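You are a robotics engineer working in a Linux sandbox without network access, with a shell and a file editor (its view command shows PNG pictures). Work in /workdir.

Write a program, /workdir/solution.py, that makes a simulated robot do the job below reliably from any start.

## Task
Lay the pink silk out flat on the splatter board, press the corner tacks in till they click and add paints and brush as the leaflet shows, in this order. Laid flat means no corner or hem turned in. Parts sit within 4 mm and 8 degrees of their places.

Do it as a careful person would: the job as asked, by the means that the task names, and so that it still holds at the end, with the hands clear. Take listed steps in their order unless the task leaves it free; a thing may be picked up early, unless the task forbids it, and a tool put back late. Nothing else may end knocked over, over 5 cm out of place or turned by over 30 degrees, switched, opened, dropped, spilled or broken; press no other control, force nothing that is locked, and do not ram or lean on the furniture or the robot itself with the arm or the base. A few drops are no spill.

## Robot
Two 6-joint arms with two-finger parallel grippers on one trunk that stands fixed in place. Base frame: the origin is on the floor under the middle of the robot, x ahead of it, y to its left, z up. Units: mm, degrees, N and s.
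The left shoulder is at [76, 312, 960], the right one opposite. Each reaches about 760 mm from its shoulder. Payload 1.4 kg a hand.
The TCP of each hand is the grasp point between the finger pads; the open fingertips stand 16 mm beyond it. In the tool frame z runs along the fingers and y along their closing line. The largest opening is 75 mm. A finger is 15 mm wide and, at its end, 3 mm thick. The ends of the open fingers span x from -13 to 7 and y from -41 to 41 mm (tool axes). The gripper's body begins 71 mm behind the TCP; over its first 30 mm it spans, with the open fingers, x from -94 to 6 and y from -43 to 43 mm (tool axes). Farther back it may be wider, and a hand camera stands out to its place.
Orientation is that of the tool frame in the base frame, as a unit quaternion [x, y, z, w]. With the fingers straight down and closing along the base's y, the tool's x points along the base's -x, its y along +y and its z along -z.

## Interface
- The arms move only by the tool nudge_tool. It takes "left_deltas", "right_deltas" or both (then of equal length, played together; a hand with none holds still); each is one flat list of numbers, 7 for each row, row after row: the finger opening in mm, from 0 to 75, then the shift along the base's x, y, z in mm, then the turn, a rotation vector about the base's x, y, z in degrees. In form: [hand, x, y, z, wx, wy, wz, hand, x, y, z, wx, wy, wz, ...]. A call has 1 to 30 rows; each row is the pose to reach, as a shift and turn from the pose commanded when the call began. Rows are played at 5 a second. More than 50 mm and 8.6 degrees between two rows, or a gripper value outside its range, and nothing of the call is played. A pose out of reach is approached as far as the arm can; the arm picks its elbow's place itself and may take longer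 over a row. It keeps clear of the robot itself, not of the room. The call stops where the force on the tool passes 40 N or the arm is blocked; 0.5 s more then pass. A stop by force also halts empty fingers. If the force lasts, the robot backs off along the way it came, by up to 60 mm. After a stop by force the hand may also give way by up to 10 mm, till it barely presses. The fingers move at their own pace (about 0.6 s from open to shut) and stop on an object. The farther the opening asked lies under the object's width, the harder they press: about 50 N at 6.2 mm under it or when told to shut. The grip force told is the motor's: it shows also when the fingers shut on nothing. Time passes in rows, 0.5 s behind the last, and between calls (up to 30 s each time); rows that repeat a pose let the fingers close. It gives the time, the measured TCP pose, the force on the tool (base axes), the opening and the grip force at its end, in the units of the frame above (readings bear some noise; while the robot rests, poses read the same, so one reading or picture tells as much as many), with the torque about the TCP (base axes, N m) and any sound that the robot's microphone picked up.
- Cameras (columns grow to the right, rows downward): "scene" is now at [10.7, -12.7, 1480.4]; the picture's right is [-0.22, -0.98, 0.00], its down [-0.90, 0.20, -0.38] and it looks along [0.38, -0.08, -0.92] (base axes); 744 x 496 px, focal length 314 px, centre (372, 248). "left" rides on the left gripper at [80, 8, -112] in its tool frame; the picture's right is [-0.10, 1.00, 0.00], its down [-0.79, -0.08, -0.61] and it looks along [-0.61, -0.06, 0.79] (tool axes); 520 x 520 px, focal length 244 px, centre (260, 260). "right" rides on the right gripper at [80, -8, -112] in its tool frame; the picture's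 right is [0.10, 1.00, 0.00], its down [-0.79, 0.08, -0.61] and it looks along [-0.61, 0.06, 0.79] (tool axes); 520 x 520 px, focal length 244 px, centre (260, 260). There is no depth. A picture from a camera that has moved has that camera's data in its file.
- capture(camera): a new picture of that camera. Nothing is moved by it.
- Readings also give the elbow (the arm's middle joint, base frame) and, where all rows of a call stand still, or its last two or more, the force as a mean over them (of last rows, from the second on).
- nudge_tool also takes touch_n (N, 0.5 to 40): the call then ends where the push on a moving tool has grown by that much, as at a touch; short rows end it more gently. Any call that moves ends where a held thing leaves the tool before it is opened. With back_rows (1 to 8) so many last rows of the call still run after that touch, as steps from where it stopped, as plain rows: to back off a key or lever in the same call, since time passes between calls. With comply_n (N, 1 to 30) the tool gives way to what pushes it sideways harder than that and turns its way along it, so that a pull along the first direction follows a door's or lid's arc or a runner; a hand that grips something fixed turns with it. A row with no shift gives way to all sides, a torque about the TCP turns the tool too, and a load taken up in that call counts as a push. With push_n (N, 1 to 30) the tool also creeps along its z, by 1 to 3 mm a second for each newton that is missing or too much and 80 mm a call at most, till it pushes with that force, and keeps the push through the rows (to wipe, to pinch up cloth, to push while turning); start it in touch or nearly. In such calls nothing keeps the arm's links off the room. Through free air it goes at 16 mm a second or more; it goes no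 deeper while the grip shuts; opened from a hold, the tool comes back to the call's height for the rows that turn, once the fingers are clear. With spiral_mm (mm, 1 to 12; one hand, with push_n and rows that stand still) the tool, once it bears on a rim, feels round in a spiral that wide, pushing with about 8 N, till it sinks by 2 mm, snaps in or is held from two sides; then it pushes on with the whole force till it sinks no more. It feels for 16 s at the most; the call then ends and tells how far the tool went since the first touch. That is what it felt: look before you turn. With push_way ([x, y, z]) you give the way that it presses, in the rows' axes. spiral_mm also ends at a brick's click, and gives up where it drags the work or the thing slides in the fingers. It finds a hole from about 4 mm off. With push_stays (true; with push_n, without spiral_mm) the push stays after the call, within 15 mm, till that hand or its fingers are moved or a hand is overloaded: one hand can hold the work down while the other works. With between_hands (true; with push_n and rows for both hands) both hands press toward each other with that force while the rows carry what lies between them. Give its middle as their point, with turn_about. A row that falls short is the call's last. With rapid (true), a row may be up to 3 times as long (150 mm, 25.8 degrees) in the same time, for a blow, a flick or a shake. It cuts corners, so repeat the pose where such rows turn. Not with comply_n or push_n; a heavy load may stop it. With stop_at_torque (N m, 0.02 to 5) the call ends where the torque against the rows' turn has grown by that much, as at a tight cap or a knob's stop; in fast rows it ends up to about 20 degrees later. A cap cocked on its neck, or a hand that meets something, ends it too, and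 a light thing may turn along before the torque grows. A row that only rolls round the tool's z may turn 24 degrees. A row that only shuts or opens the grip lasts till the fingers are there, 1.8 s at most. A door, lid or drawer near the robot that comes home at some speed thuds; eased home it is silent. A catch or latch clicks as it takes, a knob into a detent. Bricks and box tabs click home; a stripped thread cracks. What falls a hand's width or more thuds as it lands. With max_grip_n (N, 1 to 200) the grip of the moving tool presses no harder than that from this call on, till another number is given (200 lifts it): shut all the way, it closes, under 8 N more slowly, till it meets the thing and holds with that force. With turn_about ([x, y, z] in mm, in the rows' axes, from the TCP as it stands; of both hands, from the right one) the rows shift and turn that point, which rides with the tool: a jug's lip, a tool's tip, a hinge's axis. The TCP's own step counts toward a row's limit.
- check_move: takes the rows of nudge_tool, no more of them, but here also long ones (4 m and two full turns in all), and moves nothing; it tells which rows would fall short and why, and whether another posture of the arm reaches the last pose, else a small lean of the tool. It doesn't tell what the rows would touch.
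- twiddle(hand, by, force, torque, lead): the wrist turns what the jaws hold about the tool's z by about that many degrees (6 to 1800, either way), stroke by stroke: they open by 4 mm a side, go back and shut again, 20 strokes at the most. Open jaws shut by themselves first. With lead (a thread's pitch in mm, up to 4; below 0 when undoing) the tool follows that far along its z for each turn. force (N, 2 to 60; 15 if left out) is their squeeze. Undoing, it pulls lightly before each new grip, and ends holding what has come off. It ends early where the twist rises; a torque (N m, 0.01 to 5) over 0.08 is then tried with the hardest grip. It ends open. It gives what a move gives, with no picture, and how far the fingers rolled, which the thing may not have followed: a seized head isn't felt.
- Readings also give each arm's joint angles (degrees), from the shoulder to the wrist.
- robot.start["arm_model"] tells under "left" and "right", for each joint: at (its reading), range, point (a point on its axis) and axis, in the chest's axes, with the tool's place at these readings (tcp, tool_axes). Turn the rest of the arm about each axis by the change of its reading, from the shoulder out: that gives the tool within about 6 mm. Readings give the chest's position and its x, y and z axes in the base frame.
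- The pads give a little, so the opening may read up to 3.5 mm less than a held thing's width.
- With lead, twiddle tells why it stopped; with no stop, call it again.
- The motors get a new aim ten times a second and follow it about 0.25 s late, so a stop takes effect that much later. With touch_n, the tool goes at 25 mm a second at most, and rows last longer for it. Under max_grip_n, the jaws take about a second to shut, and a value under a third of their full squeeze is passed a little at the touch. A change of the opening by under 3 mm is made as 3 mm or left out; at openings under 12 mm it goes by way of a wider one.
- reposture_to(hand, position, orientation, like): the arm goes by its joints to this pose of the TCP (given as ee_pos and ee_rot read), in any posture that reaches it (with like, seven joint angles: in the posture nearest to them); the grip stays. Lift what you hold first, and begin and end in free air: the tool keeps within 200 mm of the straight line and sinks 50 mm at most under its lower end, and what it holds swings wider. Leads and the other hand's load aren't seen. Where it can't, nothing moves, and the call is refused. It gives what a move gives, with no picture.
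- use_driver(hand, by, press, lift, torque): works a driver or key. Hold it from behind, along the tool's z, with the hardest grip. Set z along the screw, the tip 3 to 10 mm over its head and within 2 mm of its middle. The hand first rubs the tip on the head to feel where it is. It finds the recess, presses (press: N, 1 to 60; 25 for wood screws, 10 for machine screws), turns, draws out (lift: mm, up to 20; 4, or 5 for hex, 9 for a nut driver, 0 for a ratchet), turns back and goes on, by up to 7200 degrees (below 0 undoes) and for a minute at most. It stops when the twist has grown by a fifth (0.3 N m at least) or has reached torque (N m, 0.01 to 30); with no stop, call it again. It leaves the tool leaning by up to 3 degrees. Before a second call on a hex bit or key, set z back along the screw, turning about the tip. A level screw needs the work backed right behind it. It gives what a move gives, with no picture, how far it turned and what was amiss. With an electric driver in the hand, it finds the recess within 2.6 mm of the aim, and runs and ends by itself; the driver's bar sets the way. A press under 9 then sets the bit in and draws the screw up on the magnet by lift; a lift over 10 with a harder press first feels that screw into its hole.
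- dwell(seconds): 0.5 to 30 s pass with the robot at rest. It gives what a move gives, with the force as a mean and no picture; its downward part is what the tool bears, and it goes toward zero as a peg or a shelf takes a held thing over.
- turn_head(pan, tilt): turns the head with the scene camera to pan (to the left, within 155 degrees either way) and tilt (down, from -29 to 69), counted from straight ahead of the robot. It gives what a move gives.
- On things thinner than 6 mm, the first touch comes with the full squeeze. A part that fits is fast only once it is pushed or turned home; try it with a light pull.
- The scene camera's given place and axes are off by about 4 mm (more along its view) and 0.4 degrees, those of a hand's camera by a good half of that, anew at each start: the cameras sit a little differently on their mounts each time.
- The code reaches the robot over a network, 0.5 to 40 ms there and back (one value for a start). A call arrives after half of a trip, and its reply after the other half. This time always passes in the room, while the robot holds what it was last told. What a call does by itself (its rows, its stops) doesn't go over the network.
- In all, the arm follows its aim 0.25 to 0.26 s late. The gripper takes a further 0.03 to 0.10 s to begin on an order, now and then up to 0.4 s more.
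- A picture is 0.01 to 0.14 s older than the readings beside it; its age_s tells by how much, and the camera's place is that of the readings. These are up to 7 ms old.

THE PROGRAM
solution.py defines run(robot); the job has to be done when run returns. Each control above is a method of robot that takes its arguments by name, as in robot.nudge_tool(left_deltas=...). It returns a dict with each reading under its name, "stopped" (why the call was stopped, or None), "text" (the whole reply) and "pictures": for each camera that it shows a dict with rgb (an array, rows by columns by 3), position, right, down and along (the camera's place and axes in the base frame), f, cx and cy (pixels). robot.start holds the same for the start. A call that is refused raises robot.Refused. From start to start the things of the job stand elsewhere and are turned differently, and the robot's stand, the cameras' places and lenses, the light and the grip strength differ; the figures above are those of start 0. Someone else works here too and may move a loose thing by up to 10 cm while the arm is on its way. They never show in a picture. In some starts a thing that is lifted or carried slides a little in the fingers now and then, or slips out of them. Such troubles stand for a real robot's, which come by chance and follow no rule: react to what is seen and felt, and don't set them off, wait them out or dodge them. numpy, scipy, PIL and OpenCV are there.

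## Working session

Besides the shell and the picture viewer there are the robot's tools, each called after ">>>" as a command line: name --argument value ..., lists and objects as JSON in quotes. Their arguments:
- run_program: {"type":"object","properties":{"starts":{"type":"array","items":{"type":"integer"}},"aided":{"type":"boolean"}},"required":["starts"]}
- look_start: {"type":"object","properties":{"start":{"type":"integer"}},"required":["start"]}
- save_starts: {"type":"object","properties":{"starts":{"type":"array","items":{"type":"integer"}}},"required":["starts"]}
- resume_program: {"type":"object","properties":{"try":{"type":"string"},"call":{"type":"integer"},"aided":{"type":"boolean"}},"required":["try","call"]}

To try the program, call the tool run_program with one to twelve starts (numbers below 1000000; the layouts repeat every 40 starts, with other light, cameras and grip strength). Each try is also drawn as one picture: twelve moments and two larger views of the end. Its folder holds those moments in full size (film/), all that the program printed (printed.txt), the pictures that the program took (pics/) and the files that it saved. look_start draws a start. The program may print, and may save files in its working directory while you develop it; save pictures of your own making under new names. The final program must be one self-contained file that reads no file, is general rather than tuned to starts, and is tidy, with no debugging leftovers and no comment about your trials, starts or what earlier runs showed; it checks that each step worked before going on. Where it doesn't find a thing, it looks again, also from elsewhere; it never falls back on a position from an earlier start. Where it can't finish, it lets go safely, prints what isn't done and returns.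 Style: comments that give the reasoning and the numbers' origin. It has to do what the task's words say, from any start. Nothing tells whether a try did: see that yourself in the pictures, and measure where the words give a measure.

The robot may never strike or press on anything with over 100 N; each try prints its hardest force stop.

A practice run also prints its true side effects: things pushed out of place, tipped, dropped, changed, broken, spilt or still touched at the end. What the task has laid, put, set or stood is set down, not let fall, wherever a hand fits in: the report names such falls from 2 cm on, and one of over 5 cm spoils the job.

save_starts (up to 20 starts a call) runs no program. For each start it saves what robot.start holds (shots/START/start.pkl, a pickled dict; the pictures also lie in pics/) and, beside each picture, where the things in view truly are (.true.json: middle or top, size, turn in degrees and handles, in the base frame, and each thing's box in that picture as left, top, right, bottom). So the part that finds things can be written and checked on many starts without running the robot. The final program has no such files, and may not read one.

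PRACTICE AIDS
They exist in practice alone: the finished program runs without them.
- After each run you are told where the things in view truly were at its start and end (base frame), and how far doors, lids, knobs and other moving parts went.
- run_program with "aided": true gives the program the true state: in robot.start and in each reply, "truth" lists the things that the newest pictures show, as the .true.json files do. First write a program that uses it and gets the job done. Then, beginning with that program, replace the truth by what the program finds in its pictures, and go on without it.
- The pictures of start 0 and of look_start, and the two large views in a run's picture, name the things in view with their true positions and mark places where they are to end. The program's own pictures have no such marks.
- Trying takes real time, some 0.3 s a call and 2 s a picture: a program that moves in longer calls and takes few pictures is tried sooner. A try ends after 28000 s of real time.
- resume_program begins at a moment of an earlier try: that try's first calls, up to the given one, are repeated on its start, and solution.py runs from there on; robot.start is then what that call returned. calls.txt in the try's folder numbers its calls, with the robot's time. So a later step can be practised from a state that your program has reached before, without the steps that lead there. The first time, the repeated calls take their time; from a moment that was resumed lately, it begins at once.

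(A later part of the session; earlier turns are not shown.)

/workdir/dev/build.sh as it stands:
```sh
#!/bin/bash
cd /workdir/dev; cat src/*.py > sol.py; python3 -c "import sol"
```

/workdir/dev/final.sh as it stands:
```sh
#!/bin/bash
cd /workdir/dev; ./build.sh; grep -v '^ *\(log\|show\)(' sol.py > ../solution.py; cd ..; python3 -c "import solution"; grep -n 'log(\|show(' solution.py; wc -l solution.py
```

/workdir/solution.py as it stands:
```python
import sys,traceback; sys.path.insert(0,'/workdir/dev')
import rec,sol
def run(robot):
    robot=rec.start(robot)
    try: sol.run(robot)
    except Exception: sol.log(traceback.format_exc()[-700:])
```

```bash
cd /workdir; for d in runs/054*; do echo == $d; grep -E 'TROUBLE|stir|Traceback' $d/out.txt | cut -c1-200; done; dev/final.sh; awk 'length>120' solution.py | wc -l; cp solution.py dev/solution_055.py; rm -rf dev/src_055; cp -r dev/src dev/src_055
```

```text
== runs/054_start408
[341 498s] TROUBLE the tack is not home in its seat
== runs/054_start422
[297 443s] stir 5.25 4.63 <tack [131.   94.1  18.8] tilt 0@40 q0.00 err [ 0.   1.1 -0.2] t1>
[299 448s] stir 5.25 3.7 <tack [130.7  94.2  17.9] tilt 1@36 q0.00 err [-0.3  0.2 -0.1] t1>
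[310 459s] stir 5.25 5.35 <tack [132.3  93.5  19.6] tilt 0@131 q0.00 err [ 0.3  1.5 -0.4] t1>
[312 464s] stir 5.25 3.71 <tack [130.8  94.7  17.9] tilt 1@78 q0.00 err [-0.2  1.7 -1.1] t1>
[326 477s] stir 5.25 4.48 <tack [135.1  93.4  18.7] tilt 0@124 q0.00 err [ 0.1  2.4 -2.3] t1>
[329 483s] stir 0.0 9.26 <tack [136.1  92.2  18.2] tilt 1@124 q0.00 err [ 0.1  1.2 -2.8] t1>
[331 488s] stir 0.0 7.96 <tack [135.4  92.3  16.9] tilt 1@96 q0.00 err [-0.6  2.3 -3.1] t1>
[343 499s] stir 5.25 3.87 <tack [130.6  95.8  18.1] tilt 1@134 q0.00 err [ 0.6  1.8 -2.9] t1>
[346 505s] stir 0.0 8.52 <tack [132.1  95.1  17.5] tilt 1@146 q0.00 err [ 0.1  2.1 -3.5] t1>
[348 510s] stir 0.0 7.56 <tack [131.2  95.1  16.5] tilt 1@110 q0.00 err [ 0.2  2.1 -3.5] t1>
[362 523s] stir 5.25 6.4 <tack [131.6  90.2  20.6] tilt 0@119 q0.00 err [ 0.6  1.2 -2.4] t2>
[364 528s] stir 5.25 5.41 <tack [131.2  91.1  19.6] tilt 1@88 q0.00 err [ 0.2  2.1 -2.4] t2>
[380 543s] stir 5.25 4.01 <tack [134.   95.7  18.3] tilt 1@135 q0.00 err [-0.   2.7 -4.7] t2>
[383 549s] stir 0.0 8.67 <tack [135.2  94.1  17.6] tilt 1@118 q0.00 err [-0.8  2.1 -4.4] t2>
[385 554s] stir 0.0 8.59 <tack [135.3  93.9  17.5] tilt 1@109 q0.00 err [-0.7  1.9 -4.5] t2>
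[397 566s] stir 5.25 5.03 <tack [129.1  93.5  19.2] tilt 1@87 q0.00 err [ 0.1  2.5 -2.8] t2>
[399 570s] stir 5.25 4.74 <tack [129.6  92.8  18.9] tilt 1@94 q0.00 err [-0.4  2.8 -3.1] t2>
[416 585s] stir 5.25 4.76 <tack [132.3  92.7  19. ] tilt 0@127 q0.00 err [-0.7  1.7 -3. ] t2>
[418 590s] stir 5.25 3.43 <tack [134.   90.9  17.6] tilt 1@91 q0.00 err [ 0.   1.9 -3.4] t1>
[421 596s] TROUBLE the tack does not go into its seat
[903 1387s] stir 5.25 3.34 <blue pot [ -5.6 199.2  18.1] tilt 1@-34 q0.00 err [ 0.4  0.2 -1.9] t2>
[905 1392s] stir 5.25 3.25 <blue pot [ -5.2 199.5  18. ] tilt 1@-44 q0.00 err [ 0.8  0.5 -2. ] t2>
== runs/054_start622
[411 624s] stir 5.25 6.23 <tack [131.9  93.3  20.5] tilt 1@101 q0.00 err [-0.1  0.3 -0.5] t3>
[413 629s] stir 5.25 4.66 <tack [130.7  93.6  18.8] tilt 1@32 q0.00 err [-0.3  0.6 -0.2] t3>
[427 642s] stir 5.25 5.85 <tack [133.4  92.3  20.1] tilt 0@103 q0.00 err [-0.6  0.3 -0.9] t3>
[429 647s] stir 5.25 4.84 <tack [132.8  92.6  19. ] tilt 0@43 q0.00 err [-0.2  0.6 -1. ] t2>
[443 660s] stir 5.25 5.3 <tack [134.7  94.2  19.5] tilt 0@-31 q0.00 err [-0.3  0.2 -1.5] t2>
[445 665s] stir 5.25 4.72 <tack [134.9  93.1  18.9] tilt 1@-8 q0.00 err [-0.1  0.1 -1.1] t2>
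[459 677s] stir 5.25 5.68 <tack [131.5  95.6  19.9] tilt 1@136 q0.00 err [-0.5  2.6 -2.1] t3>
[461 682s] stir 5.25 4.48 <tack [132.4  93.8  18.7] tilt 1@108 q0.00 err [-0.6  1.8 -2.3] t2>
[475 695s] stir 5.25 6.9 <tack [132.4  90.7  21.2] tilt 1@136 q0.00 err [ 0.4  1.7 -1.8] t3>
[477 700s] stir 5.25 4.2 <tack [131.8  89.1  18.3] tilt 1@72 q0.00 err [-1.2  0.1 -2.7] t2>
[494 715s] stir 5.25 5.83 <tack [133.9  95.6  20.1] tilt 0@126 q0.00 err [-0.1  1.6 -1.9] t2>
[496 720s] stir 5.25 4.66 <tack [135.   95.3  18.8] tilt 1@109 q0.00 err [ 0.   1.3 -2.2] t2>
[512 734s] stir 5.25 4.08 <tack [128.1  94.7  18.3] tilt 0@89 q0.00 err [ 0.1  1.7 -1.7] t2>
[514 739s] stir 5.25 3.69 <tack [129.7  93.1  17.9] tilt 1@108 q0.00 err [-0.3  2.1 -2.1] t2>
[517 745s] stir 0.0 9.82 <tack [131.7  92.4  18.9] tilt 1@146 q0.00 err [ 0.7  2.4 -2.1] t2>
[519 750s] stir 0.0 8.22 <tack [129.4  93.   17.2] tilt 1@96 q0.00 err [-0.6  1.  -2.8] t1>
[533 764s] stir 5.25 6.48 <tack [131.9  92.6  20.7] tilt 0@120 q0.00 err [-0.1 -0.4 -0.3] t2>
[535 769s] stir 5.25 5.52 <tack [132.2  92.6  19.8] tilt 0@-4 q0.00 err [ 0.2  0.6 -1.2] t2>
[538 775s] TROUBLE the tack does not go into its seat
== runs/054_start623
[264 411s] stir 5.25 4.95 <tack [-133.   -93.2   19.2] tilt 0@-70 q0.00 err [-1.  -0.2  0.2] t2>
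[266 416s] stir 5.25 4.76 <tack [-133.   -92.6   19. ] tilt 1@-74 q0.00 err [-0.   0.4  0. ] t2>
[324 483s] stir 5.25 3.23 <tack [129.1  95.8  17.5] tilt 0@-14 q0.00 err [-0.9 -0.2 -0.5] t2>
2199 solution.py
0
```

```bash
cd /workdir; cat dev/src/70_assembly.py
```

```text
# ------------------------------------------------- tacks, paints and brush

# Places that between them show the table beside the wooden strip, and others for the rest of the work area.
SURVEY = ((-130, 290), (-120, 450), (30, 450), (180, 370), (40, 300))
WIDER_SURVEY = ((-100, 140), (80, 120), (80, -90), (-80, -90))
# Newtons on a tack, step by step, so that it gets no more than it needs. Push fits take up to about 25,
# and the joints' friction swallows up to 10 more.
PRESSES = (8, 12, 15, 18, 21, 24, 27, 30, 33, 36)
# Newtons on the tack block and on a tack that is wedged in it. Half of the first would tip the block.
HOLD_DOWN, PULL = 24.0, 8.0
# Twice round a circle of 1 mm radius, from its middle and back there.
STIRRING = heading(np.arange(0, 721, 45)) * np.minimum(np.hanning(17) * 3, 1)[:, None]
# If a part misses its seat twice, the pictures put it a little off. Then the aim goes round, a seat's play away.
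AIMS = np.vstack([np.zeros((2, 3)), 2.5 * heading(vec(0, 120, 240, 60, 180, 300))])
# A part that has slid in the fingers may read this much off its width, as a tack's neck is thinner than its head.
SLID = 7.0
# So many goes at one seat are enough to try both hands and several grasps.
ROUNDS = 8
# Within each step of the leaflet, the far seats come first, so that no hand has to reach over what is done.
GOALS = ([Part(TACK, "teal", HOLES[k] - SEAT_DEPTH[TACK] * UP) for k in ((1, -1), (-1, -1), (1, 1), (-1, 1))] +
         [Part(POT, colour, well - SEAT_DEPTH[POT] * UP) for colour, well in reversed(WELLS.items())] +
         [Part(BRUSH, "white", HOLDER - SEAT_DEPTH[BRUSH] * UP)])


def without_ring(goal, view):
    """A pot's ring has its colour and might pass for its outline."""
    view = copy(view)
    view.free = view.free.copy()
    if goal.shape is POT:
        view.hide(WELLS[goal.colour] + RING * heading(np.arange(0, 360, 15)), 1)
    return view


def is_seated(goal, views):
    """Whether the views show the part in its seat, within the task's 4 mm and 8 degrees."""
    # From straight above, nothing of a pot shows outside its ring; with the ring in sight, the fit has to be better.
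    for least, shown in ((PLAIN, [without_ring(goal, view) for view in views]), (0.6, views)):
        seen = goal.fit(shown, 3, 4, (5, 3, 2))
        log("seated", seen)
        if seen.quality > least and norm(seen.centre - goal.centre) < 4 and angle_between(seen.axis, UP) < 8:
            return True
    return False


class Assembly:
    """Finding the small parts and putting them in their seats."""

    def __init__(self, robot):
        self.robot, self.room = robot, robot.room
        self.surveys = 0
        self.taken = None  # the part that was last picked up, as it lay, and the axes of the hand that took it

    def survey(self):
        """Look over the table and note all loose parts. Later surveys look from other sides, and on the board too."""
        robot, room = self.robot, self.room
        twist = (0, 30, -30)[self.surveys % 3]
        for arm in robot.arms:
            robot.park(arm)
        views = [robot.overview()]
        for aim in WIDER_SURVEY if self.surveys else ():
            views += robot.look_at(robot.right, vec(*aim, 0), 280, twist, 10, twist)
        robot.park(robot.right)
        for aim in SURVEY:
            views += robot.look_at(robot.left, vec(*aim, TABLE), 260, twist, 5, twist)
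        room.chart(views)
        known = room.loose + room.placed
        for goal in room.placed + self.missing()[:1] if self.surveys else ():
            if goal not in room.placed or not is_seated(goal, views):
                views += self.check_seat(goal)
        self.surveys += 1
        kinds = [(TACK, "teal"), (BRUSH, "white")] + [(POT, colour) for colour in WELLS]
        found = [part for shape, colour in kinds for part in self.loose_parts(views, shape, colour)]
        # What does not show at all may still be where it was, so the arms keep clear of that place.
        names = [part.name for part in found]
        room.loose = found + [copy(part) for part in known if part.name not in names and not self.is_placed(part)]
        for part in found:
            log("found", part)
            if part.shape is BRUSH:
                room.note_rest(part)

    def close_views(self, part):
        """Views from two sides, by the nearer hand."""
        robot = self.robot
        arm = self.room.nearer(part)
        robot.park(self.room.other(arm))
        return [view for side in (-40, 40) for view in robot.look_at(arm, part.centre, 230, side, 10)]

    def check_seat(self, goal):
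        """Settle from close by whether a seat has its part. Gives the views."""
        views, placed = self.close_views(goal), self.room.placed
        seated = is_seated(goal, views)
        if goal in placed and views and not seated:
            placed.remove(goal)
            self.room.loose.append(goal)
        # No picture tells whether a tack has clicked.
        elif goal not in placed and seated and goal.shape is not TACK:
            placed.append(goal)
        log("seat checked", goal.name, len(views), seated)
        return views

    def is_placed(self, part):
        # Seen from one side only, a seated tack may be put 30 mm off along the line of sight.
        return any(norm(part.centre - done.centre) < (36 if part.name == done.name else 25)
                   for done in self.room.placed)

    def loose_parts(self, views, shape, colour):
        return [part for part in find_parts(views, shape, colour) if not self.is_placed(part)] if views else []

    def examine(self, part):
        """Look at a loose part closely and bring its place up to date."""
        views = self.close_views(part)
        seen = min(self.loose_parts(views, part.shape, part.colour), default=None,
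                   key=lambda other: norm(other.centre - part.centre))
        log("examined", len(views), seen, seen and seen.centre - part.centre)
        others = [other for other in self.room.loose if other is not part and other.name == part.name]
        if not seen or any(norm(seen.centre - other.centre) < 30 for other in others):
            raise Trouble(f"the {part.name} is no longer where it was")
        if seen.shape is POT and seen.axis[2] < 0.25:
            seen = max(seen, seen.at(2 * seen.centre - seen.foot, -seen.axis), key=lambda pot: pot.seam(views))
        part.foot, part.axis = seen.foot, seen.axis

    def check_grip(self, arm, held, slack=SLID):
        # The pads give, so the opening reads about 1.5 mm under the part's width.
        if arm.width < 3 or abs(arm.width + 1.5 - held.girth) > slack:
            raise Trouble(f"the {held.name} is not properly in the fingers")

    def pick(self, arm, part, held):
        robot, room = self.robot, self.room
        robot.park(room.other(arm))
        p, R = self.pose_for(arm, held, part)
        arm.opening = held.girth + GAPE
        robot.travel(arm, arm.joints(p + HOVER * away(R), R))
        # Two looks on the way down: the part may have been moved, and the last millimetre counts.
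        for height, within in ((HOVER, 3), (22, 1)):
            arm.settle(p + height * away(R), R, within)
            view = robot.look(arm)
            for other in room.loose + room.placed:
                if norm(other.centre - view.p) < norm(part.centre - view.p) - 20:
                    view.hide(np.vstack(other.pieces), 3)
            if view.sees(np.vstack(part.pieces)).mean() < 0.2:
                continue  # a pot or the robot's plate is in the way; the grip will tell
            seen = part.fit([view], (8, 8, 1), 2 if part.shape is TACK else (0.5, 0.5, 2))
            log("before pick", seen, seen.foot - part.foot)
            if seen.quality < PLAIN - 0.1:  # so close and aslant, glints take more of the silhouette
                raise Trouble(f"the {part.name} is no longer where it was")
            # One picture tells the way to a part well, but a pixel of its width is 3 mm of its distance.
            ray = unit(seen.centre - view.p)
            farther = ray @ (seen.centre - part.centre)
            part.foot, part.axis = seen.foot + ray * (np.clip(farther, -2, 2) - farther), seen.axis
            p, R = nearest_hold(held, part, R)
        arm.move(p, R, step=8)
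        arm.settle(p, R, 1)
        wedged = room.is_wedged(part) and self.hold_block(room.other(arm), part)
        arm.grip(0)
        log("gripped", arm.width, arm.pose()[0] - p, part)
        self.check_grip(arm, held, 4.0)
        room.loose.remove(part)
        arm.held, self.taken = part.seen_from(*arm.pose()), (part, R)
        if wedged:
            self.work_loose(arm)
        else:
            # Straight up until a pin is out of its hole, or the brush out of its notches.
            arm.move(p + 16 * UP, R, step=6)
        arm.move(p + HOVER * away(R), R, step=15)
        self.check_grip(arm, arm.held)

    def hold_block(self, arm, part):
        """The light block would come up with a tack that sticks in it. True if this hand now holds it down."""
        (block,) = self.room.block
        spots = block.centre + grid(*[np.linspace(-0.75, 0.75, 7)] * 2, [1]) * block.half @ block.axes.T
        # Held between the tack and its own middle, the block does not tip.
        for spot in sorted(spots, key=lambda spot: norm(spot - (block.centre + part.foot) / 2)):
            cost, R = self.room.handiest(arm, [spot], alone=False)
            if cost < 5 * REGRIP:
                log("hold block", spot, cost, angle_between(R[:, 2], -UP), (part.foot - block.centre) @ block.axes)
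                self.robot.press_on(arm, spot, R, 0, HOLD_DOWN)
                return True
        return False

    def work_loose(self, arm):
        """Stir the held tack under a pull till the block lets it go, and take the other hand off that."""
        robot, (p, R), rise = self.robot, arm.pose(), 0.0
        arm.touching = True
        # The head creeps in the fingers as the pin does in the wood, so after 18 mm it is gripped anew.
        for radius in np.minimum(np.linspace(2.5, 6, 45), 3.5):
            arm.push = PULL * UP
            arm.follow(arm.joints(p + rise * UP + radius * STIRRING, R))
            rise = arm.pose()[0][2] - p[2]
            log("rise", rise, arm.force, arm.held.moved(*arm.pose()))
            if rise > 18:
                break
        robot.ease(arm)
        # Once the pin is out, the soft arm springs up by 25 mm or more.
        if rise < 25:
            self.release(arm)
        robot.lift(self.room.other(arm))
        robot.park(self.room.other(arm))
        arm.touching = False
        if not arm.held:
            raise Trouble("the tack sticks in its block")

    def pose_for(self, arm, held, place):
        cost, p, R = self.room.best_pose(arm, held, place, ignore=place, ask=True)
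        if cost == np.inf:
            raise Trouble(f"the {arm.name} hand has no room to handle the {held.name}")
        return p, R

    def sight_held(self, arm, goal, watcher):
        """Measure how the part sits in the fingers. Its own hand's camera can't tell depth; the watcher's can."""
        self.check_grip(arm, arm.held)
        views = [without_ring(goal, self.robot.look(hand)) for hand in (arm, watcher) if hand]
        seen = arm.held.moved(*arm.pose()).fit_in_hand(views)
        log("held", seen, arm.width, len(views))
        if seen.quality > PLAIN:
            arm.held = seen.seen_from(*arm.pose())

    def set_down(self, arm, p, R):
        """Go down to this pose and 4 mm on, so that the part surely bears. False if it is held up on the way."""
        arm.touching, arm.push = True, 0 * UP
        arm.follow(arm.line(p - 4 * UP, R, step=3))
        log("set down", arm.pose()[0] - p, arm.force, arm.held.moved(*arm.pose()))
        return arm.pose()[0][2] - p[2] < 5

    def lower(self, arm, goal, depth):
        """Let the part down into a seat of this depth. False if it is held up on the way."""
        p, R = nearest_hold(arm.held, goal, arm.pose()[1])
        if not depth:
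            return self.set_down(arm, p, R)
        for height in (7, 3):
            arm.move(p + (depth + height) * UP, R, step=3)
        arm.settle(vec(*p[:2], arm.pose()[0][2] - 0.5), R, 1.5)
        arm.touching = True
        # The arm gives about 1 mm to the newton, so stages of 8 mm press on a rim only lightly.
        for height in np.linspace(depth, 0, int(depth / 8) + 2)[1:]:
            arm.push = -2 * UP
            arm.follow(arm.line(p + height * UP, R, step=3))  # a stop at the touch is no mishap
            for radius in (2, 3.5, 0):
                lag = arm.pose()[0][2] - p[2] - height
                if lag < 3:
                    break
                if not radius:
                    return False
                # Friction can hold it on the seat's bevel; stirring lets it slide in.
                log("stir", height, lag, arm.held.moved(*arm.pose()))
                arm.push = -4 * UP
                arm.follow(arm.joints(p + (height + lag - 3) * UP + radius * STIRRING, R))
                arm.follow(arm.line(p + height * UP, R, step=3))
        log("down", arm.pose()[0] - p, arm.force, arm.held.moved(*arm.pose()))
        return True

    def place(self, arm, goal):
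        """Carry the held part to a seat or stopover and set it down, still holding it. Gives the hand that watches."""
        robot, room = self.robot, self.room
        mouth = HOLDER[2] if norm((goal.foot - HOLDER)[:2]) < 5 else ground(goal.foot)
        depth = max(mouth - goal.foot[2], 0)
        above = goal.at(goal.foot + depth * UP, goal.axis)
        p, R = nearest_hold(arm.held, above, self.pose_for(arm, arm.held, goal)[1])
        robot.travel(arm, arm.joints(p + (HOVER - depth) * UP, R))
        self.check_grip(arm, arm.held)
        watcher = room.other(arm)
        if not robot.look_at(watcher, above.foot + 25 * UP, 240, 0, 45):
            watcher = None
        self.sight_held(arm, goal, watcher)
        for aim in AIMS:
            p, R = nearest_hold(arm.held, above, R)
            # Setting the part upright swings the arm, maybe too near the watcher to go down and press.
            if watcher and "other arm" in arm.objection(p - 30 * UP, R):
                robot.park(watcher)
                watcher = None
            arm.move(p + 12 * UP, R, step=10)
            arm.touching = False
            self.sight_held(arm, goal, watcher)
            p, R = nearest_hold(arm.held, above, R)
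            arm.move(p + aim + 5 * UP, R, step=4)
            arm.settle(p + aim + 2 * UP, R)
            if self.lower(arm, goal.at(goal.foot + aim, goal.axis), depth):
                self.check_grip(arm, arm.held)
                return watcher
            arm.push = 0 * UP
        arm.move(p + 12 * UP, R, step=10)
        raise Trouble(f"the {goal.name} does not go into its seat")

    def press_home(self, arm, clicks):
        """Press the held tack, harder and harder, until more than so many clicks have been heard."""
        (x, y, _), R = arm.pose()
        for force in PRESSES:
            arm.push = -force * UP
            whole = arm.follow(np.tile(arm.joints(vec(x, y, arm.pose()[0][2] - 1), R), (3, 1)))
            if arm.link.clicks > clicks or not whole:
                break
        log("pressed", force, arm.force, arm.link.clicks > clicks, arm.held.moved(*arm.pose()))

    def release(self, arm):
        self.robot.ease(arm)
        p, R = arm.pose()
        arm.grip(arm.held.girth + GAPE)
        # The fingers slip off a standing brush sideways, and off anything else upward.
        out = -R[:, 2] if arm.held.shape is BRUSH else away(R)
        arm.held = None
        arm.move(p + 25 * out, R, step=10)
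        arm.touching = False
        arm.move(p + HOVER * out, R)

    def bring(self, goal):
        """One go at getting such a part into its seat, by way of stopovers if need be."""
        robot, room = self.robot, self.room
        parts = [part for part in room.loose if part.name == goal.name]
        if not parts:
            raise Trouble(f"no loose {goal.name} is to be seen")
        # One that lies on the seat has to be used, or it would be in the way.
        parts = [part for part in parts if norm(part.centre - goal.centre) < 45] or parts
        parts = [part for part in parts if not part.stuck] or parts
        part = parts[0] if len(parts) == 1 else min(parts, key=lambda one: room.plan(one, goal)[0] - 10 * one.quality)
        for _ in range(4):
            self.examine(part)
            if part.stuck:
                # It is left alone: it would come free with a jerk, far harder than the 100 N that are allowed.
                raise Stuck(f"the {part.name} is stuck in the table")
            cost, arm, held, place = room.plan(part, goal)
            log("plan", cost, arm.name, atan2(-held.axis[0], -held.axis[2]), place.centre, place.axis)
            if cost == np.inf:
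                break
            room.tried.append((arm, held, part.centre))
            self.pick(arm, part, held)
            clicks = robot.link.clicks
            watcher = self.place(arm, place)
            if place is goal and goal.shape is TACK:
                self.press_home(arm, clicks)
            self.release(arm)
            part = place.at(place.foot, place.axis)
            room.loose.append(part)
            if place is goal:
                home = goal.shape is not TACK or robot.link.clicks > clicks
                if not home or not is_seated(goal, [robot.look(hand) for hand in (arm, watcher) if hand]):
                    raise Trouble(f"the {goal.name} is not home in its seat")
                room.loose.remove(part)
                return
        raise Trouble(f"no hand can take the {goal.name} to its place")

    def put_back(self, arm):
        """Set the held part down where it was taken, or, if it is a tack that stood upright, on a free spot."""
        robot, room, (part, R) = self.robot, self.room, self.taken
        if part.shape is TACK and part.axis[2] > 0.95:
            # Set down on its point, it may go into the table and stick there. Leaning on its disc, it doesn't.
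            poses = [room.best_pose(arm, arm.held, stop) + (stop,)
                     for stop in room.stopovers(part, arm) if stop.axis[2] < 0.95]
            _, _, R, part = min(poses + [(10 * REGRIP, None, R, part)], key=lambda pose: pose[0])
        p, R = nearest_hold(arm.held, part, R)
        if norm(arm.pose()[0] - p) > HOVER + 5 or part is not self.taken[0]:
            robot.lift(arm)
            robot.park(room.other(arm))
            robot.travel(arm, arm.joints(p + HOVER * away(R), R))
        arm.move(p + 16 * UP, R, step=15)
        self.set_down(arm, p, R)
        self.release(arm)
        room.loose.append(part)

    def recover(self):
        """Get the hands empty and clear."""
        for arm in self.robot.arms:
            if arm.held and arm.width > 3:
                self.put_back(arm)
            arm.held = None
        self.robot.withdraw()

    def missing(self):
        return [goal for goal in GOALS if goal not in self.room.placed]

    def assemble(self, laying):
        """Seat the parts in turn. A last survey has to show that they and the silk are all still in place."""
        rounds, troubles = [], [Trouble("a part does not stay in its seat")]
        # A part that is stuck gets a second look, to be sure; more goes would not free it.
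        while rounds.count(len(self.missing())) < ROUNDS and sum(isinstance(one, Stuck) for one in troubles) < 2:
            rounds.append(len(self.missing()))
            try:
                self.recover()
                self.survey()
                laying.keep()
                if not self.missing():
                    return
                for goal in self.missing():
                    self.bring(goal)
                    self.room.placed.append(goal)
            except Trouble as trouble:
                log("TROUBLE", trouble)
                troubles.append(trouble)
        self.recover()
        raise troubles[-1]
```

```bash
cd /workdir; sed -n '/^\[3[6-9][0-9] /,/^\[56[0-9] /p' runs/054_start622/out.txt | cut -c1-220 | head -150
```

```text
[367 562s] down [-0.6  0.4  0.5] [-0.4 -0.1  0.9] <tack [-131.6  -94.6    9.5] tilt 0@-78 q0.00 err [-0.6  0.4 -0.5] t0>
  [371] None heard: snap
[371 567s] pressed 18 [-0.1  1.4 14.2] True <tack [-132.1  -93.6    5.8] tilt 1@-98 q0.00 err [-1.1  1.4 -2.2] t0>
[377 571s] seated <tack [-131.   -94.9    7.6] tilt 1@114 q0.97 err [ 0.   0.1 -0.4] t0>
[382 591s] examined 2 <tack [-180.5  306.5   -3.5] tilt 34@174 q0.92 err [ 0.5 -0.5  0.5] t35> [-0.1  0.2  0.4]
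[382 591s] plan 13.48 left -50.0 [131.  95.   9.] [0. 0. 1.]
[385 596s] before pick <tack [-180.7  306.6   -3.5] tilt 34@174 q0.88 err [ 0.3 -0.4  0.5] t35> [-0.1 -0.   0.1]
[388 597s] before pick <tack [-180.6  306.3   -3.5] tilt 35@174 q0.86 err [ 0.4 -0.7  0.5] t35> [ 0.2 -0.2  0.1]
[392 601s] gripped 15.4 [ 0.8 -0.2  0.6] <tack [-180.6  306.3   -3.5] tilt 35@174 q0.90 err [-0.6 -0.7  0.5] t35>
[401 617s] held <tack [129.2  92.7  58.6] tilt 4@4 q0.82 err [ 0.2 -0.3  0.6] t1> 15.4 2
[405 619s] held <tack [129.   93.3  29.6] tilt 1@-171 q0.97 err [-0.   0.3  0.6] t4> 15.4 2
[411 624s] stir 5.25 6.23 <tack [131.9  93.3  20.5] tilt 1@101 q0.00 err [-0.1  0.3 -0.5] t3>
[413 629s] stir 5.25 4.66 <tack [130.7  93.6  18.8] tilt 1@32 q0.00 err [-0.3  0.6 -0.2] t3>
[419 635s] held <tack [129.4  95.7  25.9] tilt 1@61 q0.82 err [-0.6  0.7 -0.1] t2> 15.4 2
[427 642s] stir 5.25 5.85 <tack [133.4  92.3  20.1] tilt 0@103 q0.00 err [-0.6  0.3 -0.9] t3>
[429 647s] stir 5.25 4.84 <tack [132.8  92.6  19. ] tilt 0@43 q0.00 err [-0.2  0.6 -1. ] t2>
[435 653s] held <tack [132.1  94.7  31.5] tilt 1@98 q0.94 err [ 0.1  0.7 -0.5] t2> 15.4 2
[443 660s] stir 5.25 5.3 <tack [134.7  94.2  19.5] tilt 0@-31 q0.00 err [-0.3  0.2 -1.5] t2>
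[445 665s] stir 5.25 4.72 <tack [134.9  93.1  18.9] tilt 1@-8 q0.00 err [-0.1  0.1 -1.1] t2>
[451 670s] held <tack [131.   99.   23.9] tilt 2@85 q0.91 err [-0.   2.  -3.1] t2> 15.4 2
[459 677s] stir 5.25 5.68 <tack [131.5  95.6  19.9] tilt 1@136 q0.00 err [-0.5  2.6 -2.1] t3>
[461 682s] stir 5.25 4.48 <tack [132.4  93.8  18.7] tilt 1@108 q0.00 err [-0.6  1.8 -2.3] t2>
[467 688s] held <tack [129.2  95.6  24.6] tilt 1@-18 q0.94 err [ 0.2  1.6 -2.4] t3> 15.4 2
[475 695s] stir 5.25 6.9 <tack [132.4  90.7  21.2] tilt 1@136 q0.00 err [ 0.4  1.7 -1.8] t3>
[477 700s] stir 5.25 4.2 <tack [131.8  89.1  18.3] tilt 1@72 q0.00 err [-1.2  0.1 -2.7] t2>
[483 706s] held <tack [129.4  94.4  25.3] tilt 1@-68 q0.97 err [ 0.4  0.4 -0.7] t3> 15.4 2
[494 715s] stir 5.25 5.83 <tack [133.9  95.6  20.1] tilt 0@126 q0.00 err [-0.1  1.6 -1.9] t2>
[496 720s] stir 5.25 4.66 <tack [135.   95.3  18.8] tilt 1@109 q0.00 err [ 0.   1.3 -2.2] t2>
[502 726s] held <tack [129.4  98.5  24.1] tilt 1@-38 q0.94 err [ 0.4  0.5 -1.9] t2> 15.4 2
[512 734s] stir 5.25 4.08 <tack [128.1  94.7  18.3] tilt 0@89 q0.00 err [ 0.1  1.7 -1.7] t2>
[514 739s] stir 5.25 3.69 <tack [129.7  93.1  17.9] tilt 1@108 q0.00 err [-0.3  2.1 -2.1] t2>
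[517 745s] stir 0.0 9.82 <tack [131.7  92.4  18.9] tilt 1@146 q0.00 err [ 0.7  2.4 -2.1] t2>
[519 750s] stir 0.0 8.22 <tack [129.4  93.   17.2] tilt 1@96 q0.00 err [-0.6  1.  -2.8] t1>
[525 756s] held <tack [130.7  93.9  33.1] tilt 1@-31 q0.91 err [-0.3  0.9 -0.9] t2> 15.4 2
[533 764s] stir 5.25 6.48 <tack [131.9  92.6  20.7] tilt 0@120 q0.00 err [-0.1 -0.4 -0.3] t2>
[535 769s] stir 5.25 5.52 <tack [132.2  92.6  19.8] tilt 0@-4 q0.00 err [ 0.2  0.6 -1.2] t2>
[538 775s] TROUBLE the tack does not go into its seat
[546 795s] set down [-0.4  0.1 -0.2] [-0.6  0.1  4.6] <tack [-181.1  306.4   -3.6] tilt 35@174 q0.00 err [-0.1 -0.6  0.4] t34>
[576 837s] seated <tack [130.6 -95.1   7.8] tilt 1@-144 q0.94 err [-0.4 -0.1 -0.2] t0>
[576 837s] seated <tack [-130.9  -95.1    7.6] tilt 0@-27 q0.79 err [ 0.1 -0.1 -0.4] t0>
[580 847s] seated <tack [131.  95.   9.] tilt 0@0 q0.00 err [  0. 190.   1.] t0>
[580 847s] seated <tack [131.  95.   9.] tilt 0@0 q0.00 err [  0. 190.   1.] t0>
[580 847s] seat checked tack 2 False
[580 847s] found <tack [-181.3  307.3   -4. ] tilt 34@174 q0.97 err [-0.3  0.3 -0. ] t35>
[580 847s] found <tack [-114.7  268.    -4. ] tilt 113@-90 q0.84 err [0.3 0.  1. ] t113>
[580 847s] found <brush [ 56.9 463.2  -7. ] tilt 90@10 q0.83 err [ 0.9  0.2 -1. ] t90>
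[580 847s] found <yellow pot [-131.5  478.8   -1.4] tilt 0@84 q0.96 err [ 0.5  0.8 -1.4] t0>
[580 847s] found <black pot [ 61.2 401.4  -0.6] tilt 0@120 q0.81 err [ 1.2  0.4 -0.6] t0>
[580 847s] found <blue pot [-66.7 514.   -1.2] tilt 0@-159 q0.93 err [ 1.3 -0.  -1.2] t0>
[580 847s] found <red pot [ 62.2 286.6   0.2] tilt 0@-136 q0.87 err [ 0.2 -0.4  0.2] t0>
[582 861s] silk lack [-0.7  1.5] short [ 2.  -0.8  0.1 -1.1 -1.   2.8  0.  -2.1] miss 3.8 T[[122 127 0] [127 -120 0] [-120 -125 0] [-125 123 4]] 1.0 top4
[586 886s] examined 2 <tack [-181.2  307.2   -3.6] tilt 34@174 q0.91 err [-0.2  0.2  0.4] t35> [ 0.1 -0.1  0.4]
[586 886s] plan 13.59 right 75.0 [   0. -228.   -4.] [0.6 0.  0.8]
[594 911s] before pick <tack [-179.3  306.3   -3.1] tilt 36@173 q0.85 err [ 1.7 -0.7  0.9] t35> [ 2.4 -1.   0.8]
[599 914s] before pick <tack [-181.5  308.4   -2.9] tilt 35@175 q0.70 err [-0.5  1.4  1.1] t35> [-2.4  2.4  0. ]
[604 919s] gripped 15.4 [-0.   1.2  0.1] <tack [-181.1  307.9   -2.7] tilt 35@175 q0.97 err [-0.1 -0.1  0.3] t35>
[612 934s] held <tack [  -6.8 -227.9   47. ] tilt 38@-2 q0.77 err [-0.8  0.1 -0. ] t37> 15.4 2
[616 936s] held <tack [  -0.4 -227.8    6. ] tilt 36@-0 q0.60 err [-0.4  0.2  0. ] t35> 15.4 2
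[620 939s] set down [ 3.5  0.4 -0.2] [-2.5 -0.2  4.5] <tack [   3.8 -227.5   -4.3] tilt 34@-0 q0.00 err [-1.2 -0.5 -0.3] t34>
[629 957s] examined 2 <tack [   5.1 -223.6   -3.8] tilt 33@16 q0.97 err [0.1 0.4 0.2] t35> [5.1 4.4 0.2]
[629 957s] plan 2.91 right 50.0 [131.  95.   9.] [0. 0. 1.]
[632 961s] before pick <tack [   4.8 -223.7   -3.7] tilt 33@16 q1.00 err [-0.2  0.3  0.3] t35> [-0.2 -0.1  0.1]
[636 964s] before pick <tack [   4.3 -223.5   -3.5] tilt 33@16 q0.95 err [-0.7  0.5  0.5] t35> [-0.5  0.1  0.1]
[640 967s] gripped 15.6 [-0.8  0.4 -0.6] <tack [   4.3 -223.5   -3.5] tilt 33@16 q0.00 err [-0.7 -0.5  0.5] t35>
[648 977s] held <tack [133.2  96.6  62.2] tilt 3@47 q0.90 err [-0.8 -0.4 -0.8] t2> 15.6 2
[652 979s] held <tack [130.3  94.2  33. ] tilt 1@-157 q0.88 err [-0.7  0.2 -1. ] t2> 15.6 2
[661 987s] down [-0.8  0.1 -0.8] [0.6 0.3 1. ] <tack [130.1  95.2   8.2] tilt 0@-73 q0.00 err [-0.9  0.2 -1.8] t1>
  [663] None heard: snap
[663 990s] pressed 12 [-2.8 -2.2 12.2] True <tack [128.4  95.    2.6] tilt 0@-42 q0.00 err [-2.6 -0.  -5.4] t1>
[669 994s] seated <tack [130.5  95.2   8.1] tilt 1@-134 q0.87 err [-0.5  0.2  0.1] t0>
[674 1008s] examined 2 <tack [-114.9  268.    -3.7] tilt 114@-90 q0.87 err [ 0.1 -0.   1.3] t113> [-0.2 -0.   0.3]
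[674 1008s] plan 124.35 right -80.0 [-144.  -228.    -1.2] [-0.4  0.7  0.6]
[679 1030s] before pick <tack [-114.8  266.    -3.4] tilt 114@-90 q0.79 err [ 0.2 -2.   1.6] t113> [ 0.  -2.   0.6]
[684 1033s] before pick <tack [-114.5  265.1   -3.6] tilt 114@-89 q0.82 err [ 0.5 -2.9  1.4] t113> [ 0.1 -0.9 -0.3]
[690 1038s] gripped 15.4 [-0.6  3.3  2. ] <tack [-114.5  265.1   -3.6] tilt 114@-89 q0.84 err [ 0.5 -3.9  0.4] t113>
[699 1054s] held <tack [-151.6 -218.2   54.9] tilt 56@117 q0.88 err [ 0.4 -0.2  0.9] t56> 15.2 2
[703 1056s] held <tack [-147.2 -227.5    9.8] tilt 54@116 q1.00 err [-0.2 -0.5 -0.2] t55> 15.2 2
[707 1060s] set down [-0.3  0.4 -0. ] [-0.8 -1.   4. ] <tack [-144.3 -227.6   -1.2] tilt 55@120 q0.00 err [-0.3  0.4 -0.2] t58>
[716 1076s] examined 2 <tack [-142.2 -240.3   -3.2] tilt 35@141 q0.87 err [-0.2 -0.3  0.8] t35> [  1.8 -12.3  -2. ]
[716 1076s] plan 2.89 left 10.0 [-131.   95.    9.] [0. 0. 1.]
[722 1093s] before pick <tack [-141.5 -241.1   -3. ] tilt 36@139 q0.79 err [ 0.5 -1.1  1. ] t35> [ 0.6 -1.3  0.3]
[727 1096s] before pick <tack [-142.7 -241.5   -3.2] tilt 36@138 q0.77 err [-0.7 -1.5  0.8] t35> [-1.2 -0.6 -0.1]
[730 1100s] gripped 15.2 [ 0.8 -0.  -0.8] <tack [-142.7 -241.5   -3.2] tilt 36@138 q0.00 err [-0.7 -0.5  0.8] t36>
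[738 1111s] held <tack [-127.2   94.4   63.7] tilt 3@-165 q0.93 err [-0.2 -0.6 -1.3] t2> 15.2 2
[742 1112s] held <tack [-131.2   95.2   31.5] tilt 0@150 q0.99 err [-0.2  0.2 -0.5] t2> 15.2 2
[755 1123s] down [-0.1 -0.3 -0.3] [-0.7  0.2  4.2] <tack [-131.    94.7    8.8] tilt 0@139 q0.00 err [-0.  -0.3 -0.2] t1>
  [758] None heard: snap
[758 1126s] pressed 15 [-0.8  0.  17.6] True <tack [-131.6   95.6    6.9] tilt 0@-95 q0.00 err [-0.6  0.6 -1.1] t1>
[764 1131s] seated <tack [-130.9   95.1    7.6] tilt 0@109 q0.91 err [ 0.1  0.1 -0.4] t0>
[769 1143s] examined 2 <red pot [ 62.4 286.4  -0.2] tilt 1@176 q0.88 err [ 0.4 -0.6 -0.2] t0> [ 0.2 -0.1 -0.4]
[769 1143s] plan 3.51 left 25.0 [ 55.  198.    9.5] [0. 0. 1.]
[772 1147s] before pick <red pot [ 62.7 286.6  -0.6] tilt 1@-177 q0.97 err [ 0.7 -0.4 -0.6] t0> [ 0.4  0.2 -0.4]
[777 1150s] before pick <red pot [ 63.5 286.4  -1.1] tilt 1@179 q0.99 err [ 1.5 -0.6 -1.1] t0> [ 0.8 -0.2 -0.4]
[782 1155s] gripped 35.0 [-0.3 -0.5 -0.5] <red pot [ 63.5 286.4  -1.1] tilt 1@179 q0.87 err [ 1.5 -0.6 -1.1] t0>
[790 1164s] held <red pot [ 54.4 196.5  58.1] tilt 4@30 q0.99 err [0.4 0.5 0.1] t1> 35.0 2
[794 1165s] held <red pot [ 54.9 199.6  32.6] tilt 1@-90 q0.90 err [ 0.9  0.6 -0.4] t3> 35.0 2
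[802 1173s] down [ 0.2  0.1 -0.6] [-2.6  0.7  1.8] <red pot [ 55.2 198.1   8.9] tilt 0@-73 q0.00 err [ 1.2  0.1 -1.1] t2>
[808 1176s] seated <red pot [ 55.1 198.5   8.4] tilt 3@-167 q1.00 err [ 0.1  0.5 -0.6] t0>
[813 1189s] examined 2 <blue pot [-67.5 513.6  -0. ] tilt 1@-84 q0.87 err [ 0.5 -0.4 -0. ] t0> [-0.8 -0.3  1.2]
[813 1189s] plan 3.53 left 15.0 [ -3.  198.    9.5] [0. 0. 1.]
[817 1194s] before pick <blue pot [-67.1 514.1  -0.4] tilt 1@-88 q0.96 err [ 0.9  0.1 -0.4] t0> [ 0.4  0.5 -0.4]
[822 1197s] before pick <blue pot [-67. 514.  -1.] tilt 1@-90 q0.99 err [ 1. -0. -1.] t0> [ 0.2 -0.2 -0.5]
[828 1202s] gripped 34.7 [-0.   0.1 -0.5] <blue pot [-67. 514.  -1.] tilt 1@-90 q0.93 err [ 0.  1. -1.] t0>
[836 1213s] held <blue pot [ -4.3 197.1  59.5] tilt 2@111 q0.97 err [-0.3  0.1 -0.5] t1> 34.7 2
[840 1214s] held <blue pot [ -5.2 200.7  31.9] tilt 0@-8 q1.00 err [-0.2 -0.3 -0.1] t2> 34.7 2
[849 1222s] down [-0.9  0.3 -0.9] [-2.7  0.4  3.4] <blue pot [ -4.  198.3   8.6] tilt 0@-22 q0.00 err [-1.   0.3 -0.4] t1>
[855 1226s] seated <blue pot [ -3.3 198.3   8.6] tilt 2@179 q1.00 err [ 0.7 -0.7 -0.4] t0>
[860 1238s] examined 2 <black pot [ 60.3 400.6  -0.1] tilt 0@-118 q0.78 err [ 0.3 -0.4 -0.1] t0> [-0.9 -0.8  0.5]
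[860 1238s] plan 3.98 left 15.0 [-61.  198.    9.5] [0. 0. 1.]
[863 1241s] before pick <black pot [ 60.1 400.8  -0.6] tilt 0@-132 q0.77 err [ 0.1 -0.2 -0.6] t0> [-0.2  0.2 -0.4]
[865 1242s] before pick <black pot [ 61. 402.  -1.] tilt 0@-144 q0.88 err [ 1.  1. -1.] t0> [ 0.9  1.2 -0.4]
[871 1248s] gripped 34.7 [ 0.8 -0.2  0.3] <black pot [ 61. 402.  -1.] tilt 0@-144 q0.81 err [ 1.  1. -1.] t0>
[879 1258s] held <black pot [-64.7 196.9  61.8] tilt 0@67 q0.97 err [-0.7 -0.1 -0.2] t1> 34.7 2
[883 1260s] held <black pot [-61.1 197.9  32.6] tilt 0@-58 q0.97 err [-0.1 -0.1 -0.4] t0> 34.7 2
[892 1268s] down [-0.6  0.4 -1.4] [ 0.4 -1.2  2.9] <black pot [-61.6 198.4   8.1] tilt 0@-72 q0.00 err [ 0.4 -0.6 -0.9] t0>
[898 1272s] seated <black pot [-61.6 198.7   8.6] tilt 1@-156 q0.97 err [ 0.4 -0.3 -0.4] t0>
[903 1285s] examined 2 <yellow pot [-132.   478.1   -0.1] tilt 0@-75 q0.91 err [ 0.   0.1 -0.1] t0> [-0.4 -0.7  1.2]
[903 1285s] plan 3.43 left 10.0 [-119.   198.     9.5] [0. 0. 1.]
[906 1288s] before pick <yellow pot [-131.7  478.5   -0.5] tilt 0@-107 q0.89 err [ 0.3  0.5 -0.5] t0> [ 0.3  0.4 -0.4]
[911 1291s] before pick <yellow pot [-131.2  477.9   -1.1] tilt 1@-122 q0.91 err [ 0.8 -0.1 -1.1] t0> [ 0.5 -0.5 -0.6]
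[915 1295s] gripped 35.0 [-0.5  1.1  0.4] <yellow pot [-131.2  477.9   -1.1] tilt 1@-122 q0.96 err [ 0.8 -0.1 -1.1] t0>
[923 1305s] held <yellow pot [-122.3  201.6   57.3] tilt 0@54 q0.95 err [-0.3 -0.4  0.3] t1> 35.0 2
[927 1307s] held <yellow pot [-119.7  197.9   34.3] tilt 2@-82 q1.00 err [-0.7 -0.1  0.3] t1> 35.0 2
[933 1313s] down [-1.1  0.4 -0.1] [0.2 0.8 7.2] <yellow pot [-120.3  198.5    9.4] tilt 1@-28 q0.00 err [-0.3 -0.5  0.4] t1>
[939 1316s] seated <yellow pot [-119.6  198.6    9.3] tilt 2@-138 q1.00 err [ 0.4 -0.4  0.3] t0>
[944 1329s] examined 2 <brush [ 57.2 462.7  -5.6] tilt 90@10 q0.98 err [ 1.2 -0.3  0.4] t90> [ 0.2 -0.5  1.4]
[944 1329s] plan 21.04 left 95.0 [-180.  444.  -14.] [0. 1. 0.]
[947 1339s] before pick <brush [ 57.7 462.2  -5.6] tilt 90@10 q0.98 err [ 1.7 -0.8  0.4] t90> [ 0.5 -0.4 -0.1]
[952 1342s] before pick <brush [ 57.4 462.8  -5.6] tilt 90@10 q0.99 err [ 1.4 -0.2  0.4] t90> [-0.3  0.5 -0.1]
[958 1347s] gripped 10.8 [0.9 0.3 0.2] <brush [ 57.4 462.8  -5.6] tilt 90@10 q0.83 err [1.4 0.8 0.4] t90>
[967 1361s] held <brush [-178.3  445.5   36.6] tilt 89@90 q0.98 err [ 0.7  0.5 -1.4] t90> 10.8 2
[971 1363s] held <brush [-181.6  445.3   -3.2] tilt 91@90 q1.00 err [ 1.4  1.3 -1.2] t90> 10.8 2
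[977 1368s] set down [ 0.2  0.1 -1.9] [ 0.4 -0.3  5.3] <brush [-179.8  444.2  -15.9] tilt 90@90 q0.00 err [ 1.2  1.2 -1.9] t90>
[987 1388s] examined 2 <brush [-181.   443.7  -12.8] tilt 90@90 q0.99 err [-0.   0.7  1.2] t90> [-1.  -0.3  1.2]
[987 1388s] plan 6.41 left 80.0 [119.  198.   81.5] [0. 0. 1.]
[991 1393s] before pick <brush [-181.1  443.4  -12.9] tilt 90@90 q1.00 err [-0.1  0.4  1.1] t90> [-0.5 -0.3 -0.1]
[993 1394s] before pick <brush [-180.4  443.6  -13. ] tilt 89@90 q1.00 err [0.6 0.6 1. ] t90> [ 0.9  0.2 -0.2]
[996 1397s] gripped 10.8 [0.4 0.9 0.2] <brush [-180.4  443.6  -13. ] tilt 89@90 q0.00 err [-0.4 -0.4  1. ] t90>
[1005 1413s] held <brush [114.7 190.9 135.7] tilt 1@11 q0.88 err [-0.3 -0.1 -0.3] t1> 10.8 2
[1009 1414s] held <brush [119.1 196.4 123.9] tilt 0@153 q0.94 err [ 0.1  0.4 -0.1] t0> 10.8 2
[1017 1422s] down [-1.   0.8 -1.2] [-1.5  0.   1.5] <brush [117.9 198.9  80.2] tilt 1@-17 q0.00 err [-0.1  0.9 -0.8] t0>
[1023 1426s] seated <brush [117.8 197.3  81.5] tilt 0@-139 q0.92 err [-0.2 -0.7  0.5] t0>
[1045 1468s] seated <tack [131.1 -95.    7.6] tilt 1@101 q0.98 err [ 0.1 -0.  -0.4] t0>
[1045 1468s] seated <tack [-131.1  -94.7    7.6] tilt 2@118 q0.88 err [-0.1  0.3 -0.4] t0>
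[1045 1468s] seated <tack [130.9  95.    7.8] tilt 1@-143 q0.99 err [-0.1  0.  -0.2] t0>
[1045 1468s] seated <tack [-131.    95.3    7.7] tilt 1@113 q0.92 err [-0.   0.3 -0.3] t0>
[1045 1468s] seated <red pot [ 54.7 198.3   8.6] tilt 1@162 q1.00 err [-0.3  0.3 -0.4] t0>
[1045 1468s] seated <blue pot [ -3.6 198.4   8.6] tilt 1@167 q1.00 err [ 0.4 -0.6 -0.4] t0>
[1045 1468s] seated <black pot [-61.5 198.3   8.4] tilt 1@94 q1.00 err [ 0.5 -0.7 -0.6] t0>
[1045 1468s] seated <yellow pot [-119.6  198.4    8.5] tilt 0@-61 q0.98 err [ 0.4 -0.6 -0.5] t0>
```

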